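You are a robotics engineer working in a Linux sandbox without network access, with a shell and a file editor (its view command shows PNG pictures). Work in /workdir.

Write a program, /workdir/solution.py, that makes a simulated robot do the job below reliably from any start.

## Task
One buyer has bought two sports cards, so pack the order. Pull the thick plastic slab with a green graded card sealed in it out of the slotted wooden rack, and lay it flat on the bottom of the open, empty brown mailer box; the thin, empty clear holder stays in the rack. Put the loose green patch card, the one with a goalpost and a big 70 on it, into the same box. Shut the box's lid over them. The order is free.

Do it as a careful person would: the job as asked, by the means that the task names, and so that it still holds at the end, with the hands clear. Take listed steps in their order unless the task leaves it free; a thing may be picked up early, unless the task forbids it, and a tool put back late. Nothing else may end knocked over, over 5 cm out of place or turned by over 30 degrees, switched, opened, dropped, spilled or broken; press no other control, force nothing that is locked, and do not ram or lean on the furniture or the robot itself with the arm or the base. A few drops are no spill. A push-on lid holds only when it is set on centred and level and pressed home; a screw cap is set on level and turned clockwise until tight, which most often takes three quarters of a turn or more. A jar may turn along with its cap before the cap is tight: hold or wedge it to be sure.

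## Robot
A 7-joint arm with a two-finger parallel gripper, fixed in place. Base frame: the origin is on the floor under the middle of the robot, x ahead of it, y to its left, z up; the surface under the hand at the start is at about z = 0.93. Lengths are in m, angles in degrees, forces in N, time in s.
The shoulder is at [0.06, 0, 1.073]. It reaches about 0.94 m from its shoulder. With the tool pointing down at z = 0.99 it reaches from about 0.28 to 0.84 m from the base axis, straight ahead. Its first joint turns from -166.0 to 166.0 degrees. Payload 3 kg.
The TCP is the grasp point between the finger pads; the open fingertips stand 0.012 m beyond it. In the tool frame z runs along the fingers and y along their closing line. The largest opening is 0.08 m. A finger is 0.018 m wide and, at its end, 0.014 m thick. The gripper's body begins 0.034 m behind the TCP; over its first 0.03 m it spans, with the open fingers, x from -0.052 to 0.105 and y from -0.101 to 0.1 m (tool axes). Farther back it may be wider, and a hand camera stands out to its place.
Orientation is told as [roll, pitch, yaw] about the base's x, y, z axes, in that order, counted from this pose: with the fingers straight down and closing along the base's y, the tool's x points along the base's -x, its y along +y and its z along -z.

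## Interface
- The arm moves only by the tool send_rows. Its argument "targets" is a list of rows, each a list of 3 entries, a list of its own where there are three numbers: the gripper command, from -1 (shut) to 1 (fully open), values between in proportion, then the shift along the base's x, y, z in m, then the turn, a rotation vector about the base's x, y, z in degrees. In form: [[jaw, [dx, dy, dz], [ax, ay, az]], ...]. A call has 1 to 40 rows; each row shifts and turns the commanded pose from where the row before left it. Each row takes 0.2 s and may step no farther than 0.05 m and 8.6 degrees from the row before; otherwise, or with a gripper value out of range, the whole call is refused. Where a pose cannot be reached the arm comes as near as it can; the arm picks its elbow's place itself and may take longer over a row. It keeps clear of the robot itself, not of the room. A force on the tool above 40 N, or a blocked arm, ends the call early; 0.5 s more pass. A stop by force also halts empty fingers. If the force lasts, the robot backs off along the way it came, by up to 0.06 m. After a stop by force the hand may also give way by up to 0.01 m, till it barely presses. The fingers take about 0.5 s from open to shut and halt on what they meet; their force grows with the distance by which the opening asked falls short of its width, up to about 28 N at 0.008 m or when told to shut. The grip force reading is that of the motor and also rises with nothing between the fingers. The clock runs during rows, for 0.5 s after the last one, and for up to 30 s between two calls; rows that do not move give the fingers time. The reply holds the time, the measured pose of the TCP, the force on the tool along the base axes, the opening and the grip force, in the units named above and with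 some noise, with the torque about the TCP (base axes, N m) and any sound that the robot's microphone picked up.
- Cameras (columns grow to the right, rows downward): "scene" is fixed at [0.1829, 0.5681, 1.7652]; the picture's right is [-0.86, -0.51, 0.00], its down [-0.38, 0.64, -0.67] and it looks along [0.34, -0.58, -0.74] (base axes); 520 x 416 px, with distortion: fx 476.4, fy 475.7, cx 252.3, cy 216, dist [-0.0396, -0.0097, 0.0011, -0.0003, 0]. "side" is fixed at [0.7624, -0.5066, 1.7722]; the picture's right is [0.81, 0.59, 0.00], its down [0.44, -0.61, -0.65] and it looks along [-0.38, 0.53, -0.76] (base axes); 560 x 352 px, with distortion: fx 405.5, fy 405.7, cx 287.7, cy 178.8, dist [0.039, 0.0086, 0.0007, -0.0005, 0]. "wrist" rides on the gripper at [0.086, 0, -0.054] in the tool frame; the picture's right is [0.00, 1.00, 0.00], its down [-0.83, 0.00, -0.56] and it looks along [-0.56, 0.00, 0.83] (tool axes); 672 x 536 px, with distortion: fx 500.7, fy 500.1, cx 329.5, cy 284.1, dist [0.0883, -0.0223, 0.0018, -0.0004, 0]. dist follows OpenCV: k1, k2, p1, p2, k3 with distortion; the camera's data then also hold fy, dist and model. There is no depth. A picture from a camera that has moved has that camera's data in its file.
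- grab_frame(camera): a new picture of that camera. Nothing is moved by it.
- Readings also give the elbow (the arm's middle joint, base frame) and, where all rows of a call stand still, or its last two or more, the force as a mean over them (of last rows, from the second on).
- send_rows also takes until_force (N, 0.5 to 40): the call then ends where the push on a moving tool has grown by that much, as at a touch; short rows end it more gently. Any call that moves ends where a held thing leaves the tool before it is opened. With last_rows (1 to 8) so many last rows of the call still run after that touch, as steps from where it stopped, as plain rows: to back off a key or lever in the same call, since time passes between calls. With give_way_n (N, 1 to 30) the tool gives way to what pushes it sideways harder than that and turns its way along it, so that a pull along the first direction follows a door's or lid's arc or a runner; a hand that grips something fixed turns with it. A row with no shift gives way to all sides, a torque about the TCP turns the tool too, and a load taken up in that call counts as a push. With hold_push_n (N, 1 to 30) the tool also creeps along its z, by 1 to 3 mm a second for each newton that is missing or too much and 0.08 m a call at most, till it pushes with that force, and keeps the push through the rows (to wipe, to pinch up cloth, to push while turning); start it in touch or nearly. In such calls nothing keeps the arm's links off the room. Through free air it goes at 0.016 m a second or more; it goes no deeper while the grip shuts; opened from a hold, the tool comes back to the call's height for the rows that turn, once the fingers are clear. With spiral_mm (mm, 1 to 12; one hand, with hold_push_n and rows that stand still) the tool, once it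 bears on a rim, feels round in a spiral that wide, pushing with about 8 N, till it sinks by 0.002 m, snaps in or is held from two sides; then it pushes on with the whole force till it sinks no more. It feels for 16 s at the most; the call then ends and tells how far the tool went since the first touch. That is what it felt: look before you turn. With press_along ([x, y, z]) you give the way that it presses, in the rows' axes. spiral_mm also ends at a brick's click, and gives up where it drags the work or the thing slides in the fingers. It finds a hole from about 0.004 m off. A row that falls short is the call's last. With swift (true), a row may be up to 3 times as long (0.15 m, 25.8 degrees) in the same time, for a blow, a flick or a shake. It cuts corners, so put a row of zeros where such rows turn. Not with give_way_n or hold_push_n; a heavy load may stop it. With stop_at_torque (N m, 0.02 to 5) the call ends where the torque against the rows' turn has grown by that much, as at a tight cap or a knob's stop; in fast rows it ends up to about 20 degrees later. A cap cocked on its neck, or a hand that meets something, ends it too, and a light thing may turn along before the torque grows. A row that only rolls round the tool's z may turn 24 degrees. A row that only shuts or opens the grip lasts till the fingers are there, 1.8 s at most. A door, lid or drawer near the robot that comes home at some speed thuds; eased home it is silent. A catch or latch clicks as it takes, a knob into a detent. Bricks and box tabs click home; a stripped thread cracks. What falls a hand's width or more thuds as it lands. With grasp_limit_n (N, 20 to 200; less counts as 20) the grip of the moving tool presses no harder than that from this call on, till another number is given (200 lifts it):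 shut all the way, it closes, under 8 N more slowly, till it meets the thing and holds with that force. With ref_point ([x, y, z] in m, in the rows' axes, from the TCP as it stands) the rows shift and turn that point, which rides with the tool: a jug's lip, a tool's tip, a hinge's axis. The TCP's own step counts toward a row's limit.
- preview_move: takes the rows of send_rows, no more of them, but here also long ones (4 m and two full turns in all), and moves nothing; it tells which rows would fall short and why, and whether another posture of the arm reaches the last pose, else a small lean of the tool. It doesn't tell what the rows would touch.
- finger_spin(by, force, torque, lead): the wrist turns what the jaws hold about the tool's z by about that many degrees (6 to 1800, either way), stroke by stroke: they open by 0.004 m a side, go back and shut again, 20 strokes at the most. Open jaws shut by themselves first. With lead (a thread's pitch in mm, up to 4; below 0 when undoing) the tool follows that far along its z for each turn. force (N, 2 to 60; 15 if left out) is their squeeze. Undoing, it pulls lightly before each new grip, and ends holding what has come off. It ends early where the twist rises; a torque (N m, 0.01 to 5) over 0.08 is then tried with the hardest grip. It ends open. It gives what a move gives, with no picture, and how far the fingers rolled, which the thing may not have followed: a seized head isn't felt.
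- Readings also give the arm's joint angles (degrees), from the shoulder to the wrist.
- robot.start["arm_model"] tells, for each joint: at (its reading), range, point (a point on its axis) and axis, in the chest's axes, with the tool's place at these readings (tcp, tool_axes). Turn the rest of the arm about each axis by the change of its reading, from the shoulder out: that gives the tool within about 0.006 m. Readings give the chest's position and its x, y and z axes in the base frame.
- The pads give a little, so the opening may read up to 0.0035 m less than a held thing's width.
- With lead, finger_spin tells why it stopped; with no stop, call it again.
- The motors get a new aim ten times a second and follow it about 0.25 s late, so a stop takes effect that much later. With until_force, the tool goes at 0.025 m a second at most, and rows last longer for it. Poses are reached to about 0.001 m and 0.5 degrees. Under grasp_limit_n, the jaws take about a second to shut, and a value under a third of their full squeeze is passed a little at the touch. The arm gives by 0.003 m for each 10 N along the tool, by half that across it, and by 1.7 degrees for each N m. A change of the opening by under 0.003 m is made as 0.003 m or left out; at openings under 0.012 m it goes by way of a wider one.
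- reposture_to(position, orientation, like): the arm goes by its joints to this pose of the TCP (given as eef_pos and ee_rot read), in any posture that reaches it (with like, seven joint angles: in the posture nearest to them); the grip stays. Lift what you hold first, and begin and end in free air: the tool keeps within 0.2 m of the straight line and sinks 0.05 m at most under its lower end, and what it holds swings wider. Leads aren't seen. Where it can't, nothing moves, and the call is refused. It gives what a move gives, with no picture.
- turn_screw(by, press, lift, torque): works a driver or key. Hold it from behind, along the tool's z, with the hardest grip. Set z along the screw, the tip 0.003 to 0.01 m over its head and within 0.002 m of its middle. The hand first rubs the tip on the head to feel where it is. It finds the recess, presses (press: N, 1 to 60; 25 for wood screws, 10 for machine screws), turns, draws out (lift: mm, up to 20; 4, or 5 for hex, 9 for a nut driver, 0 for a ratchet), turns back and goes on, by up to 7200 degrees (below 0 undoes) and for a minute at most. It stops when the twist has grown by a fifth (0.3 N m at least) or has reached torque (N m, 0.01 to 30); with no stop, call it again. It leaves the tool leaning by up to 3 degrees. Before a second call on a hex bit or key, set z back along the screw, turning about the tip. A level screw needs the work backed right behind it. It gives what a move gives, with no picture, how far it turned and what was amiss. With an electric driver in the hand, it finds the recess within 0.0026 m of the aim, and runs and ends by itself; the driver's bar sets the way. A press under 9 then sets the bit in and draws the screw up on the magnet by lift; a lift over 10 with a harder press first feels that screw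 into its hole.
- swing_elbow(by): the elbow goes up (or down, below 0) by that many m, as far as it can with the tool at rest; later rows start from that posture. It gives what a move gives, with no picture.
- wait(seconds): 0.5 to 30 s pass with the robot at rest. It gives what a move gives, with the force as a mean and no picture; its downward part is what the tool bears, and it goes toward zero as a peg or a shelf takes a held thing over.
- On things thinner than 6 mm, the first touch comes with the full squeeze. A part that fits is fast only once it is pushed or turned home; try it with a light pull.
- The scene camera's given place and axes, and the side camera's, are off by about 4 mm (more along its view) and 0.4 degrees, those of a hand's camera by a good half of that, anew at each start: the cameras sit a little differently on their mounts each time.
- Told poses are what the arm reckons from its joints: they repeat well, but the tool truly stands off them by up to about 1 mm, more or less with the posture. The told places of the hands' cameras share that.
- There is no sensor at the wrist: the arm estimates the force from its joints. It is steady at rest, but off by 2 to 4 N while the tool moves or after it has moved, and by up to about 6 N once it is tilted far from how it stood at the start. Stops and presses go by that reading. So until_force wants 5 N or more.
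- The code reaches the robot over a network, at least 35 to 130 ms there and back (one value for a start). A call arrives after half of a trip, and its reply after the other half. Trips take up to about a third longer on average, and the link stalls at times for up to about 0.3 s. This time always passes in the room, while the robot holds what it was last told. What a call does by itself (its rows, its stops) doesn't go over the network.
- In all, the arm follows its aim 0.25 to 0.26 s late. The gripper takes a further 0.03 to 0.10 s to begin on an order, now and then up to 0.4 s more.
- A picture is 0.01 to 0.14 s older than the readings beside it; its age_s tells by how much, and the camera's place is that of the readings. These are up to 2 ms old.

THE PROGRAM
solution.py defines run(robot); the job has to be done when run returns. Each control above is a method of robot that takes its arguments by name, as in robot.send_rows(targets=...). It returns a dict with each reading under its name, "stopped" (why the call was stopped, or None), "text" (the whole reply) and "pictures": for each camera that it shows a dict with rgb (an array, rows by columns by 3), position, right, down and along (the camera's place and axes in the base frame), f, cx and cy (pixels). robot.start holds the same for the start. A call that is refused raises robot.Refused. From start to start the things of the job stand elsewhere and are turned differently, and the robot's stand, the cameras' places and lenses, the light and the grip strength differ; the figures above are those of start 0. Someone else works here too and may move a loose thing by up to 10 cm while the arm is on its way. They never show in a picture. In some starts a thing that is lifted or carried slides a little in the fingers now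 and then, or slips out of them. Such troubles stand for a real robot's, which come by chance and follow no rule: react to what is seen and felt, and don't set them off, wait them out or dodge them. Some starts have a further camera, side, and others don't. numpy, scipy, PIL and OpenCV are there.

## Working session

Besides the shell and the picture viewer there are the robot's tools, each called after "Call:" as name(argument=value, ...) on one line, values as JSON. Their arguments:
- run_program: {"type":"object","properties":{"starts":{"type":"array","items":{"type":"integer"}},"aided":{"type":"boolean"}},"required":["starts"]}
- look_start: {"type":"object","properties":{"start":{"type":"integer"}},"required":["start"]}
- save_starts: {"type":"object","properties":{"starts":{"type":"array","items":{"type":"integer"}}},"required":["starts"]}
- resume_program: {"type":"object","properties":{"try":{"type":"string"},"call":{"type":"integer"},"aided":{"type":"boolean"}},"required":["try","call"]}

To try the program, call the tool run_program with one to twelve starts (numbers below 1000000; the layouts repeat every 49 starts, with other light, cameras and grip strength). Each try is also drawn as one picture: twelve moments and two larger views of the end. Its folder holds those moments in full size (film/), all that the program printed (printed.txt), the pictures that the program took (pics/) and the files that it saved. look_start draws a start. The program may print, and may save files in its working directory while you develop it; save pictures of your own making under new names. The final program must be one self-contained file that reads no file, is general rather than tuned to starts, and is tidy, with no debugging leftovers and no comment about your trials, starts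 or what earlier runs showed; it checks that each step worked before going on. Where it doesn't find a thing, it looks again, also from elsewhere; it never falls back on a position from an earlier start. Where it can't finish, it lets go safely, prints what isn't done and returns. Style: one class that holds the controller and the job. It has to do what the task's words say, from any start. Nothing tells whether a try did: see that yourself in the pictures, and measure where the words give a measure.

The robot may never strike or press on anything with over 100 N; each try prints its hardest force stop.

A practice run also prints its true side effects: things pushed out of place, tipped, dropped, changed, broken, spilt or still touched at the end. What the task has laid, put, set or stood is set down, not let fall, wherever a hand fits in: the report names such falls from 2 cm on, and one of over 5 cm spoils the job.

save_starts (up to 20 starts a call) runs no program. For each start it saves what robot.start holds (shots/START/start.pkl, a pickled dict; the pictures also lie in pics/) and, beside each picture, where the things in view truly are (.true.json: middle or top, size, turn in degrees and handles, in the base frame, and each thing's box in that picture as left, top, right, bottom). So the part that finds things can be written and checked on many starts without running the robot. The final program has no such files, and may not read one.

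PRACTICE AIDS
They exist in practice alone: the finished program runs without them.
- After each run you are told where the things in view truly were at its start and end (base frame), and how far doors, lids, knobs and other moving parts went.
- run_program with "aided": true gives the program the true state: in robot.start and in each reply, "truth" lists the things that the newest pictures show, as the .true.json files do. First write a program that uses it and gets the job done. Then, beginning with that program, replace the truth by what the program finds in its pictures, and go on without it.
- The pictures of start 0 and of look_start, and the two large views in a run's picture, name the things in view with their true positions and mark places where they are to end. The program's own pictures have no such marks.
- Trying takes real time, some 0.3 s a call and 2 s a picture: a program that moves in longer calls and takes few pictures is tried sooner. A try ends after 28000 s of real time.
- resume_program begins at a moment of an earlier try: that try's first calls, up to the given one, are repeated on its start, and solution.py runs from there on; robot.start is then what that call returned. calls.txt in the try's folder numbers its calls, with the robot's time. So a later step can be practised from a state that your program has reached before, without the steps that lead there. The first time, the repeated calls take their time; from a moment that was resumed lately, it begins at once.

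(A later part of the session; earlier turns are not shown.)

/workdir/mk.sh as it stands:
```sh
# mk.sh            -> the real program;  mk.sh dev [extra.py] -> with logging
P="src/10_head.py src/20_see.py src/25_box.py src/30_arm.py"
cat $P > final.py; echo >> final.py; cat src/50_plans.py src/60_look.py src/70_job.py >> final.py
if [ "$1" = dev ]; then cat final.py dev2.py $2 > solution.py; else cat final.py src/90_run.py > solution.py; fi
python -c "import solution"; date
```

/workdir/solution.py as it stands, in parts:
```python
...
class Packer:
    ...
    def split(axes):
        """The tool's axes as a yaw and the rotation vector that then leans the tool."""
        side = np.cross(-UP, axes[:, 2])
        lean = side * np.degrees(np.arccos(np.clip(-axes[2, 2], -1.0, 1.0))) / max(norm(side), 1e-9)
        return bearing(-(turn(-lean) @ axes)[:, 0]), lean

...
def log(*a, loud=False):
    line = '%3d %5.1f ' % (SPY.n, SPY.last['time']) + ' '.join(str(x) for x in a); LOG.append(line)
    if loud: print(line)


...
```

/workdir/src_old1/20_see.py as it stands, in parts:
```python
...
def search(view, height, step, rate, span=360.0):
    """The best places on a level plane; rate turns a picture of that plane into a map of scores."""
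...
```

Call:
run_program(starts=[235,39,112,210,122,220,124,173,175,200,230,232], aided=true)

```text
start 235: the program ran to its end; ended at 356 s after 107 calls; force stops 0; side effects: none; picture: runs/137_start235/film.png
truly, at the start (base frame, m): graded card slab middle [0.531, 0.4, 1.01], turned -90.0 degrees; second mailer box top [0.449, 0.167, 0.932], turned 11.0 degrees; patch card middle [0.607, 0.127, 0.931], turned -73.0 degrees; second mailer box lid middle [0.417, 0.325, 1.017], turned to 150.0 degrees (shut 0.0, open 150.0)
truly, at the end (base frame, m): graded card slab middle [0.442, 0.174, 0.935], turned -168.0 degrees; second mailer box top [0.443, 0.164, 0.932], turned 12.0 degrees; patch card middle [0.451, 0.166, 0.94], turned 8.0 degrees; second mailer box lid middle [0.446, 0.149, 0.964], turned to -0.0 degrees (shut 0.0, open 150.0); mailer box middle [0.443, 0.164, 0.947], turned 12.0 degrees; first mailer box lid middle [0.685, -0.001, 0.964], turned to -0.0 degrees (shut 0.0, open 150.0); top loader middle [0.558, 0.4, 0.993], turned -90.0 degrees; packed mailer box middle [0.7, -0.001, 0.947], turned -90.0 degrees; slab rack middle [0.5, 0.4, 0.95], turned -90.0 degrees
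truly, parts that move: second mailer box lid turns from 0 (shut) to 150 (open) degrees: 150 at the start, -0 to 150 on the way, -0 at the end; first mailer box lid turns from 0 (shut) to 150 (open) degrees: -0 at the start, -0 to -0 on the way, -0 at the end; scan key slides from 0 (shut) to 2 (open) mm: -0 at the start, -0 to -0 on the way, -0 at the end; kitchen scale tare button slides from 0 (shut) to 2 (open) mm: -0 at the start, -0 to -0 on the way, -0 at the end; right top table drawer slides from 0 (shut) to 410 (open) mm: 0 at the start, 0 to 0 on the way, 0 at the end
 41 131.8 !STOP pick_and_place stopped in row 9: the held thing left the tool; the commande z 0.995
 69 232.8 !STOP pick_and_place stopped in row 4: the held thing left the tool; the commande z 0.995
 83 268.0 !STOP pick_and_place stopped in row 5: the held thing left the tool; the commande z 0.993
 96 320.2 !STOP pick_and_place stopped in row 18: the held thing left the tool; the command z 0.996

start 39: the program ran to its end; ended at 303 s after 94 calls; force stops 0; side effects: none; picture: runs/137_start39/film.png
truly, at the start (base frame, m): graded card slab middle [0.531, 0.4, 1.01], turned -90.0 degrees; second mailer box top [0.449, 0.167, 0.932], turned 11.0 degrees; patch card middle [0.607, 0.127, 0.931], turned -73.0 degrees; second mailer box lid middle [0.417, 0.325, 1.017], turned to 150.0 degrees (shut 0.0, open 150.0); mailer box middle [0.449, 0.167, 0.947], turned 11.0 degrees
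truly, at the end (base frame, m): graded card slab middle [0.447, 0.171, 0.935], turned -168.0 degrees; second mailer box top [0.451, 0.162, 0.932], turned 12.0 degrees; patch card middle [0.453, 0.159, 0.94], turned 12.0 degrees; second mailer box lid middle [0.454, 0.147, 0.964], turned to -0.0 degrees (shut 0.0, open 150.0); mailer box middle [0.451, 0.162, 0.947], turned 12.0 degrees; first mailer box lid middle [0.684, 0.0, 0.964], turned to -0.0 degrees (shut 0.0, open 150.0); top loader middle [0.555, 0.399, 0.993], turned -91.0 degrees; packed mailer box middle [0.7, 0.0, 0.947], turned -90.0 degrees; slab rack middle [0.497, 0.4, 0.95], turned -91.0 degrees
truly, parts that move: second mailer box lid turns from 0 (shut) to 150 (open) degrees: 150 at the start, -0 to 150 on the way, -0 at the end; first mailer box lid turns from 0 (shut) to 150 (open) degrees: -0 at the start, -0 to -0 on the way, -0 at the end; scan key slides from 0 (shut) to 2 (open) mm: -0 at the start, -0 to -0 on the way, -0 at the end; left top table drawer slides from 0 (shut) to 410 (open) mm: 0 at the start, 0 to 0 on the way, 0 at the end; kitchen scale tare button slides from 0 (shut) to 2 (open) mm: -0 at the start, -0 to -0 on the way, -0 at the end; scanner power key slides from 0 (shut) to 2 (open) mm: -0 at the start, -0 to -0 on the way, -0 at the end; right top table drawer slides from 0 (shut) to 410 (open) mm: 0 at the start, 0 to 0 on the way, 0 at the end; right middle table drawer slides from 0 (shut) to 410 (open) mm: 0 at the start, 0 to 0 on the way, 0 at the end
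 18  72.6 !STOP pull_and_lay stopped in row 6: the held thing left the tool; the commande z 1.110
 32 127.1 !STOP pull_and_lay stopped in row 7: the held thing left the tool; the commande z 1.125
 67 234.6 !STOP pick_and_place stopped in row 5: the held thing left the tool; the commande z 0.981

start 112: the program ran to its end; ended at 198 s after 66 calls; force stops 0; side effects: none; picture: runs/137_start112/film.png
truly, at the start (base frame, m): graded card slab middle [0.531, 0.45, 1.01], turned -90.0 degrees; second mailer box top [0.479, 0.153, 0.932], turned -145.0 degrees; patch card middle [0.526, -0.127, 0.931], turned 120.0 degrees; second mailer box lid middle [0.572, 0.021, 1.017], turned to 150.0 degrees (shut 0.0, open 150.0); mailer box middle [0.479, 0.153, 0.947], turned -145.0 degrees; slab rack middle [0.5, 0.45, 0.95], turned -90.0 degrees; top loader middle [0.558, 0.45, 0.993], turned -90.0 degrees
truly, at the end (base frame, m): graded card slab middle [0.484, 0.152, 0.935], turned 35.0 degrees; second mailer box top [0.477, 0.158, 0.932], turned -145.0 degrees; patch card middle [0.478, 0.158, 0.94], turned 34.0 degrees; second mailer box lid middle [0.468, 0.171, 0.964], turned to -0.0 degrees (shut 0.0, open 150.0); mailer box middle [0.477, 0.158, 0.947], turned -145.0 degrees; top loader middle [0.558, 0.45, 0.993], turned -90.0 degrees; slab rack middle [0.5, 0.45, 0.95], turned -90.0 degrees; first mailer box lid middle [0.684, 0.05, 0.964], turned to -0.0 degrees (shut 0.0, open 150.0); packed mailer box middle [0.7, 0.05, 0.947], turned -90.0 degrees
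truly, parts that move: second mailer box lid turns from 0 (shut) to 150 (open) degrees: 150 at the start, -0 to 150 on the way, -0 at the end; first mailer box lid turns from 0 (shut) to 150 (open) degrees: -0 at the start, -0 to -0 on the way, -0 at the end; scan key slides from 0 (shut) to 2 (open) mm: -0 at the start, -0 to -0 on the way, -0 at the end; kitchen scale tare button slides from 0 (shut) to 2 (open) mm: -0 at the start, -0 to -0 on the way, -0 at the end; right top table drawer slides from 0 (shut) to 410 (open) mm: 0 at the start, 0 to 0 on the way, 0 at the end; right middle table drawer slides from 0 (shut) to 410 (open) mm: 0 at the start, 0 to 0 on the way, 0 at the end

start 210: the program ran to its end; ended at 183 s after 54 calls; force stops 0; side effects: none; picture: runs/137_start210/film.png
truly, at the start (base frame, m): graded card slab middle [0.531, 0.45, 1.01], turned -90.0 degrees; second mailer box top [0.479, 0.153, 0.932], turned -145.0 degrees; patch card middle [0.526, -0.127, 0.931], turned 120.0 degrees; second mailer box lid middle [0.572, 0.021, 1.017], turned to 150.0 degrees (shut 0.0, open 150.0); mailer box middle [0.479, 0.153, 0.947], turned -145.0 degrees; first mailer box lid middle [0.684, 0.05, 0.964], turned to -0.0 degrees (shut 0.0, open 150.0)
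truly, at the end (base frame, m): graded card slab middle [0.485, 0.151, 0.935], turned 35.0 degrees; second mailer box top [0.477, 0.158, 0.932], turned -145.0 degrees; patch card middle [0.477, 0.16, 0.94], turned 35.0 degrees; second mailer box lid middle [0.468, 0.171, 0.964], turned to -0.0 degrees (shut 0.0, open 150.0); mailer box middle [0.477, 0.158, 0.947], turned -145.0 degrees; top loader middle [0.558, 0.45, 0.993], turned -90.0 degrees; slab rack middle [0.5, 0.45, 0.95], turned -90.0 degrees; first mailer box lid middle [0.684, 0.05, 0.964], turned to -0.0 degrees (shut 0.0, open 150.0); packed mailer box middle [0.7, 0.05, 0.947], turned -90.0 degrees
truly, parts that move: second mailer box lid turns from 0 (shut) to 150 (open) degrees: 150 at the start, -0 to 150 on the way, -0 at the end; first mailer box lid turns from 0 (shut) to 150 (open) degrees: -0 at the start, -0 to -0 on the way, -0 at the end; scan key slides from 0 (shut) to 2 (open) mm: -0 at the start, -0 to -0 on the way, -0 at the end; left top table drawer slides from 0 (shut) to 410 (open) mm: 0 at the start, 0 to 0 on the way, 0 at the end; kitchen scale tare button slides from 0 (shut) to 2 (open) mm: -0 at the start, -0 to -0 on the way, -0 at the end; right top table drawer slides from 0 (shut) to 410 (open) mm: 0 at the start, 0 to 0 on the way, 0 at the end; right middle table drawer slides from 0 (shut) to 410 (open) mm: 0 at the start, 0 to 0 on the way, 0 at the end

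start 122: the program ran to its end; ended at 179 s after 55 calls; force stops 0; side effects: none; picture: runs/137_start122/film.png
truly, at the start (base frame, m): graded card slab middle [0.057, 0.693, 1.01], turned -45.0 degrees; second mailer box top [0.132, 0.459, 0.932], turned -88.0 degrees; patch card middle [0.233, 0.329, 0.931], turned -147.0 degrees; second mailer box lid middle [0.294, 0.464, 1.017], turned to 150.0 degrees (shut 0.0, open 150.0); slab rack middle [0.035, 0.672, 0.95], turned -45.0 degrees; mailer box middle [0.132, 0.459, 0.947], turned -88.0 degrees; top loader middle [0.077, 0.713, 0.993], turned -45.0 degrees
truly, at the end (base frame, m): graded card slab middle [0.139, 0.46, 0.935], turned 92.0 degrees; second mailer box top [0.129, 0.459, 0.932], turned -88.0 degrees; patch card middle [0.13, 0.458, 0.94], turned 92.0 degrees; second mailer box lid middle [0.113, 0.459, 0.964], turned to -0.0 degrees (shut 0.0, open 150.0); mailer box middle [0.129, 0.459, 0.947], turned -88.0 degrees; top loader middle [0.077, 0.713, 0.993], turned -45.0 degrees; slab rack middle [0.035, 0.672, 0.95], turned -45.0 degrees; first mailer box lid middle [0.449, 0.519, 0.964], turned to -0.0 degrees (shut 0.0, open 150.0)
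truly, parts that move: second mailer box lid turns from 0 (shut) to 150 (open) degrees: 150 at the start, -0 to 150 on the way, -0 at the end; first mailer box lid turns from 0 (shut) to 150 (open) degrees: -0 at the start, -0 to -0 on the way, -0 at the end; scan key slides from 0 (shut) to 2 (open) mm: -0 at the start, -0 to -0 on the way, -0 at the end; kitchen scale tare button slides from 0 (shut) to 2 (open) mm: -0 at the start, -0 to -0 on the way, -0 at the end; right top table drawer slides from 0 (shut) to 410 (open) mm: 0 at the start, 0 to 0 on the way, 0 at the end; right middle table drawer slides from 0 (shut) to 410 (open) mm: 0 at the start, 0 to 0 on the way, 0 at the end

start 220: the program ran to its end; ended at 179 s after 58 calls; force stops 0; side effects: none; picture: runs/137_start220/film.png
truly, at the start (base frame, m): graded card slab middle [0.057, 0.693, 1.01], turned -45.0 degrees; second mailer box top [0.132, 0.459, 0.932], turned -88.0 degrees; patch card middle [0.233, 0.329, 0.931], turned -147.0 degrees; second mailer box lid middle [0.294, 0.464, 1.017], turned to 150.0 degrees (shut 0.0, open 150.0); mailer box middle [0.132, 0.459, 0.947], turned -88.0 degrees
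truly, at the end (base frame, m): graded card slab middle [0.137, 0.461, 0.935], turned 92.0 degrees; second mailer box top [0.127, 0.459, 0.932], turned -88.0 degrees; patch card middle [0.129, 0.459, 0.94], turned 92.0 degrees; second mailer box lid middle [0.112, 0.458, 0.964], turned to -0.0 degrees (shut 0.0, open 150.0); mailer box middle [0.127, 0.459, 0.947], turned -88.0 degrees; top loader middle [0.076, 0.712, 0.993], turned -45.0 degrees; slab rack middle [0.035, 0.671, 0.95], turned -45.0 degrees; first mailer box lid middle [0.449, 0.519, 0.964], turned to -0.0 degrees (shut 0.0, open 150.0)
truly, parts that move: second mailer box lid turns from 0 (shut) to 150 (open) degrees: 150 at the start, -0 to 150 on the way, -0 at the end; first mailer box lid turns from 0 (shut) to 150 (open) degrees: -0 at the start, -0 to -0 on the way, -0 at the end; scan key slides from 0 (shut) to 2 (open) mm: -0 at the start, -0 to -0 on the way, -0 at the end; left top table drawer slides from 0 (shut) to 410 (open) mm: 0 at the start, 0 to 0 on the way, 0 at the end; kitchen scale tare button slides from 0 (shut) to 2 (open) mm: -0 at the start, -0 to -0 on the way, -0 at the end; scanner power key slides from 0 (shut) to 2 (open) mm: -0 at the start, -0 to -0 on the way, -0 at the end; right top table drawer slides from 0 (shut) to 410 (open) mm: 0 at the start, 0 to 0 on the way, 0 at the end; right middle table drawer slides from 0 (shut) to 410 (open) mm: 0 at the start, 0 to 0 on the way, 0 at the end

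start 124: the program ran to its end; ended at 330 s after 94 calls; force stops 0; side effects: none; picture: runs/137_start124/film.png
truly, at the start (base frame, m): graded card slab middle [0.531, 0.4, 1.01], turned -90.0 degrees; second mailer box top [0.46, 0.148, 0.932], turned -144.0 degrees; patch card middle [0.536, -0.053, 0.931], turned 94.0 degrees; second mailer box lid middle [0.556, 0.018, 1.017], turned to 150.0 degrees (shut 0.0, open 150.0); mailer box middle [0.46, 0.148, 0.947], turned -144.0 degrees; top loader middle [0.558, 0.4, 0.993], turned -90.0 degrees; slab rack middle [0.5, 0.4, 0.95], turned -90.0 degrees; first mailer box lid middle [0.684, 0.0, 0.964], turned to -0.0 degrees (shut 0.0, open 150.0)
truly, at the end (base frame, m): graded card slab middle [0.464, 0.146, 0.935], turned 36.0 degrees; second mailer box top [0.456, 0.153, 0.932], turned -144.0 degrees; patch card middle [0.449, 0.163, 0.94], turned -144.0 degrees; second mailer box lid middle [0.447, 0.166, 0.964], turned to -0.0 degrees (shut 0.0, open 150.0); mailer box middle [0.456, 0.153, 0.947], turned -144.0 degrees; top loader middle [0.558, 0.4, 0.993], turned -90.0 degrees; slab rack middle [0.5, 0.4, 0.95], turned -90.0 degrees; first mailer box lid middle [0.684, 0.0, 0.964], turned to -0.0 degrees (shut 0.0, open 150.0); packed mailer box middle [0.7, 0.0, 0.947], turned -90.0 degrees
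truly, parts that move: second mailer box lid turns from 0 (shut) to 150 (open) degrees: 150 at the start, -0 to 150 on the way, -0 at the end; first mailer box lid turns from 0 (shut) to 150 (open) degrees: -0 at the start, -0 to -0 on the way, -0 at the end; scan key slides from 0 (shut) to 2 (open) mm: -0 at the start, -0 to -0 on the way, -0 at the end; left top table drawer slides from 0 (shut) to 410 (open) mm: 0 at the start, 0 to 0 on the way, 0 at the end; kitchen scale tare button slides from 0 (shut) to 2 (open) mm: -0 at the start, -0 to -0 on the way, -0 at the end; scanner power key slides from 0 (shut) to 2 (open) mm: -0 at the start, -0 to -0 on the way, -0 at the end; right top table drawer slides from 0 (shut) to 410 (open) mm: 0 at the start, 0 to 0 on the way, 0 at the end; right middle table drawer slides from 0 (shut) to 410 (open) mm: 0 at the start, 0 to 0 on the way, 0 at the end

start 173: the program ran to its end; ended at 334 s after 89 calls; force stops 0; side effects: none; picture: runs/137_start173/film.png
truly, at the start (base frame, m): graded card slab middle [0.531, 0.4, 1.01], turned -90.0 degrees; second mailer box top [0.46, 0.148, 0.932], turned -144.0 degrees; patch card middle [0.536, -0.053, 0.931], turned 94.0 degrees; second mailer box lid middle [0.556, 0.018, 1.017], turned to 150.0 degrees (shut 0.0, open 150.0); top loader middle [0.558, 0.4, 0.993], turned -90.0 degrees; slab rack middle [0.5, 0.4, 0.95], turned -90.0 degrees; mailer box middle [0.46, 0.148, 0.947], turned -144.0 degrees
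truly, at the end (base frame, m): graded card slab middle [0.463, 0.142, 0.935], turned 36.0 degrees; second mailer box top [0.458, 0.15, 0.932], turned -143.0 degrees; patch card middle [0.458, 0.147, 0.94], turned -144.0 degrees; second mailer box lid middle [0.449, 0.162, 0.964], turned to -0.0 degrees (shut 0.0, open 150.0); mailer box middle [0.458, 0.15, 0.947], turned -143.0 degrees; top loader middle [0.558, 0.4, 0.993], turned -90.0 degrees; slab rack middle [0.5, 0.4, 0.95], turned -90.0 degrees; first mailer box lid middle [0.684, 0.0, 0.964], turned to -0.0 degrees (shut 0.0, open 150.0); packed mailer box middle [0.7, 0.0, 0.947], turned -90.0 degrees
truly, parts that move: second mailer box lid turns from 0 (shut) to 150 (open) degrees: 150 at the start, -0 to 150 on the way, -0 at the end; first mailer box lid turns from 0 (shut) to 150 (open) degrees: -0 at the start, -0 to -0 on the way, -0 at the end; scan key slides from 0 (shut) to 2 (open) mm: -0 at the start, -0 to -0 on the way, -0 at the end; left top table drawer slides from 0 (shut) to 410 (open) mm: 0 at the start, 0 to 0 on the way, 0 at the end; kitchen scale tare button slides from 0 (shut) to 2 (open) mm: -0 at the start, -0 to -0 on the way, -0 at the end; scanner power key slides from 0 (shut) to 2 (open) mm: -0 at the start, -0 to -0 on the way, -0 at the end; right top table drawer slides from 0 (shut) to 410 (open) mm: 0 at the start, 0 to 0 on the way, 0 at the end; right middle table drawer slides from 0 (shut) to 410 (open) mm: 0 at the start, 0 to 0 on the way, 0 at the end

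start 175: the program ran to its end; ended at 253 s after 78 calls; force stops 0; side effects: none; picture: runs/137_start175/film.png
truly, at the start (base frame, m): graded card slab middle [0.481, 0.45, 1.01], turned -90.0 degrees; second mailer box top [0.504, 0.236, 0.932], turned 56.0 degrees; patch card middle [0.337, 0.026, 0.931], turned 146.0 degrees; second mailer box lid middle [0.371, 0.327, 1.017], turned to 150.0 degrees (shut 0.0, open 150.0)
truly, at the end (base frame, m): graded card slab middle [0.497, 0.237, 0.935], turned -124.0 degrees; second mailer box top [0.507, 0.234, 0.932], turned 56.0 degrees; patch card middle [0.508, 0.231, 0.94], turned 56.0 degrees; second mailer box lid middle [0.519, 0.225, 0.964], turned to -0.0 degrees (shut 0.0, open 150.0); mailer box middle [0.507, 0.234, 0.947], turned 56.0 degrees; first mailer box lid middle [0.634, 0.05, 0.964], turned to -0.0 degrees (shut 0.0, open 150.0); packed mailer box middle [0.65, 0.05, 0.947], turned -90.0 degrees; top loader middle [0.507, 0.45, 0.993], turned -90.0 degrees; slab rack middle [0.449, 0.45, 0.95], turned -90.0 degrees; kitchen scale tare button middle [0.824, 0.325, 0.949], slid to -0.0 (shut 0.0, open 0.002); autograph card middle [0.595, 0.56, 0.93], turned -88.0 degrees
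truly, parts that move: second mailer box lid turns from 0 (shut) to 150 (open) degrees: 150 at the start, -0 to 150 on the way, -0 at the end; first mailer box lid turns from 0 (shut) to 150 (open) degrees: -0 at the start, -0 to -0 on the way, -0 at the end; scan key slides from 0 (shut) to 2 (open) mm: -0 at the start, -0 to -0 on the way, -0 at the end; kitchen scale tare button slides from 0 (shut) to 2 (open) mm: -0 at the start, -0 to -0 on the way, -0 at the end; right top table drawer slides from 0 (shut) to 410 (open) mm: 0 at the start, 0 to 0 on the way, 0 at the end; right middle table drawer slides from 0 (shut) to 410 (open) mm: 0 at the start, 0 to 0 on the way, 0 at the end
 42 150.3 !STOP pick_and_place stopped in row 12: the held thing left the tool; the command z 0.996

start 200: the program ran to its end; ended at 183 s after 57 calls; force stops 0; side effects: none; picture: runs/137_start200/film.png
truly, at the start (base frame, m): graded card slab middle [0.587, -0.092, 1.01], turned -135.0 degrees; second mailer box top [0.392, -0.173, 0.932], turned -12.0 degrees; patch card middle [0.238, -0.543, 0.931], turned 134.0 degrees; second mailer box lid middle [0.426, -0.015, 1.017], turned to 150.0 degrees (shut 0.0, open 150.0); top loader middle [0.607, -0.112, 0.993], turned -135.0 degrees
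truly, at the end (base frame, m): graded card slab middle [0.394, -0.167, 0.935], turned 168.0 degrees; second mailer box top [0.392, -0.176, 0.932], turned -12.0 degrees; patch card middle [0.391, -0.177, 0.94], turned 168.0 degrees; second mailer box lid middle [0.388, -0.191, 0.964], turned to -0.0 degrees (shut 0.0, open 150.0); mailer box middle [0.392, -0.176, 0.947], turned -12.0 degrees; top loader middle [0.607, -0.112, 0.993], turned -135.0 degrees; slab rack middle [0.566, -0.071, 0.95], turned -135.0 degrees; first mailer box lid middle [0.413, -0.484, 0.964], turned to -0.0 degrees (shut 0.0, open 150.0); packed mailer box middle [0.424, -0.495, 0.947], turned -135.0 degrees
truly, parts that move: second mailer box lid turns from 0 (shut) to 150 (open) degrees: 150 at the start, -0 to 150 on the way, -0 at the end; first mailer box lid turns from 0 (shut) to 150 (open) degrees: -0 at the start, -0 to -0 on the way, -0 at the end; scan key slides from 0 (shut) to 2 (open) mm: -0 at the start, -0 to -0 on the way, -0 at the end; kitchen scale tare button slides from 0 (shut) to 2 (open) mm: -0 at the start, -0 to -0 on the way, -0 at the end; scanner power key slides from 0 (shut) to 2 (open) mm: -0 at the start, -0 to -0 on the way, -0 at the end

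start 230: the program ran to its end; ended at 186 s after 56 calls; force stops 0; side effects: none; picture: runs/137_start230/film.png
truly, at the start (base frame, m): graded card slab middle [0.658, -0.092, 1.01], turned -135.0 degrees; second mailer box top [0.372, -0.211, 0.932], turned -159.0 degrees; patch card middle [0.208, -0.358, 0.931], turned 119.0 degrees; second mailer box lid middle [0.429, -0.361, 1.017], turned to 150.0 degrees (shut 0.0, open 150.0); mailer box middle [0.372, -0.211, 0.947], turned -159.0 degrees; first mailer box lid middle [0.484, -0.484, 0.964], turned to -0.0 degrees (shut 0.0, open 150.0)
truly, at the end (base frame, m): graded card slab middle [0.375, -0.216, 0.935], turned 21.0 degrees; second mailer box top [0.371, -0.208, 0.932], turned -159.0 degrees; patch card middle [0.37, -0.206, 0.94], turned -159.0 degrees; second mailer box lid middle [0.366, -0.193, 0.964], turned to -0.0 degrees (shut 0.0, open 150.0); mailer box middle [0.371, -0.208, 0.947], turned -159.0 degrees; slab rack middle [0.636, -0.07, 0.95], turned -135.0 degrees; top loader middle [0.678, -0.112, 0.993], turned -135.0 degrees; first mailer box lid middle [0.484, -0.484, 0.964], turned to -0.0 degrees (shut 0.0, open 150.0); packed mailer box middle [0.495, -0.495, 0.947], turned -135.0 degrees
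truly, parts that move: second mailer box lid turns from 0 (shut) to 150 (open) degrees: 150 at the start, -0 to 150 on the way, -0 at the end; first mailer box lid turns from 0 (shut) to 150 (open) degrees: -0 at the start, -0 to -0 on the way, -0 at the end; scan key slides from 0 (shut) to 2 (open) mm: -0 at the start, -0 to -0 on the way, -0 at the end; left top table drawer slides from 0 (shut) to 410 (open) mm: 0 at the start, 0 to 0 on the way, 0 at the end; kitchen scale tare button slides from 0 (shut) to 2 (open) mm: -0 at the start, -0 to -0 on the way, -0 at the end; scanner power key slides from 0 (shut) to 2 (open) mm: -0 at the start, -0 to -0 on the way, -0 at the end; right top table drawer slides from 0 (shut) to 410 (open) mm: 0 at the start, 0 to 0 on the way, 0 at the end; right middle table drawer slides from 0 (shut) to 410 (open) mm: 0 at the start, 0 to 0 on the way, 0 at the end

start 232: the program ran to its end; ended at 169 s after 52 calls; force stops 0; side effects: none; picture: runs/137_start232/film.png
truly, at the start (base frame, m): graded card slab middle [0.531, 0.4, 1.01], turned -90.0 degrees; second mailer box top [0.437, 0.072, 0.932], turned 55.0 degrees; patch card middle [0.416, -0.18, 0.931], turned 68.0 degrees; second mailer box lid middle [0.305, 0.164, 1.017], turned to 150.0 degrees (shut 0.0, open 150.0); mailer box middle [0.437, 0.072, 0.947], turned 55.0 degrees
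truly, at the end (base frame, m): graded card slab middle [0.434, 0.075, 0.935], turned -125.0 degrees; second mailer box top [0.441, 0.069, 0.932], turned 55.0 degrees; patch card middle [0.44, 0.07, 0.94], turned -125.0 degrees; second mailer box lid middle [0.454, 0.06, 0.964], turned to -0.0 degrees (shut 0.0, open 150.0); mailer box middle [0.441, 0.069, 0.947], turned 55.0 degrees; first mailer box lid middle [0.684, 0.0, 0.964], turned to -0.0 degrees (shut 0.0, open 150.0); packed mailer box middle [0.7, 0.0, 0.947], turned -90.0 degrees; top loader middle [0.558, 0.4, 0.993], turned -90.0 degrees; slab rack middle [0.5, 0.4, 0.95], turned -90.0 degrees; right top table drawer middle [0.546, -0.145, 0.785], slid to 0.0 (shut 0.0, open 0.41)
truly, parts that move: second mailer box lid turns from 0 (shut) to 150 (open) degrees: 150 at the start, -0 to 150 on the way, -0 at the end; first mailer box lid turns from 0 (shut) to 150 (open) degrees: -0 at the start, -0 to -0 on the way, -0 at the end; scan key slides from 0 (shut) to 2 (open) mm: -0 at the start, -0 to -0 on the way, -0 at the end; left top table drawer slides from 0 (shut) to 410 (open) mm: 0 at the start, 0 to 0 on the way, 0 at the end; kitchen scale tare button slides from 0 (shut) to 2 (open) mm: -0 at the start, -0 to -0 on the way, -0 at the end; right top table drawer slides from 0 (shut) to 410 (open) mm: 0 at the start, 0 to 0 on the way, 0 at the end; right middle table drawer slides from 0 (shut) to 410 (open) mm: 0 at the start, 0 to 0 on the way, 0 at the end
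```

```bash
cd /workdir && python - <<'E'
import glob,re,ast,numpy as np
for f in sorted(glob.glob('/workdir/runs/137_*/log.txt')):
    o=[]; box=None
    for l in open(f):
        g=re.search(r'> pick_and_place \((patch card|slab) <\[([-\d.]+), ([-\d.]+), ([-\d.]+)\].*\[([-\d.]+), ([-\d.]+), [-\d.]+\] ([\d.]+)',l)
        if g:
            v=list(map(float,g.groups()[1:])); o.append('%s(%.0f)'%(g.group(1)[:4],1000*np.hypot(v[0]-v[3],v[1]-v[4])))
        g=re.search(r'> (pull_and_lay|drag|sweep|raise_lid|shut_lid)',l)
        if g: o.append(g.group(1))
        if '!STOP' in l: o.append('SLIP')
        g=re.search(r'  straddle_card  -> (\S).* z ([\d.]+)',l)
        if g: o.append('z%s%s'%(g.group(2)[2:],'' if g.group(1)=='[' else '-none'))
        g=re.search(r"    true (\{.*\})",l)
        if g:
            T=ast.literal_eval(g.group(1)); b=np.array(T['box'][0][:2])
            if box is not None and np.linalg.norm(b-box)>0.003: o.append('BOX%.0f'%(1000*np.linalg.norm(b-box)))
            box=b
    print(f.split('/')[-2][9:],' '.join(o))
E
bash mk.sh; cp solution.py cand_138.py; awk 'length>120' solution.py | wc -l; python -m pyflakes solution.py 2>&1 | head; tail -5 solution.py
```

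```text
112 pull_and_lay patc(28) z9424-none patc(28) z9423 shut_lid
122 pull_and_lay patc(15) z9424 shut_lid
124 pull_and_lay raise_lid BOX4 drag patc(15) z9423 shut_lid
173 pull_and_lay raise_lid drag patc(0) z9423 shut_lid
175 pull_and_lay patc(0) z9421 SLIP drag patc(0) z9421 shut_lid
200 pull_and_lay patc(0) z9429 shut_lid
210 pull_and_lay patc(28) z9420 shut_lid
220 pull_and_lay patc(15) z9417 shut_lid
230 pull_and_lay patc(0) z9421 shut_lid
232 pull_and_lay patc(0) z9430 shut_lid
235 pull_and_lay patc(0) z9426 SLIP drag BOX8 drag patc(0) z9424 SLIP patc(0) z9426 SLIP patc(0) z9423 SLIP shut_lid
39 pull_and_lay SLIP pull_and_lay SLIP pull_and_lay BOX4 patc(28) z9422 SLIP patc(28) z9422 shut_lid
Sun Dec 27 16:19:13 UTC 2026
0
python3.13: No module named pyflakes
            print(f"Stopped, as {trouble}. Not done: {', '.join(steps)}.")


def run(robot):
    Packer(robot).work()
```

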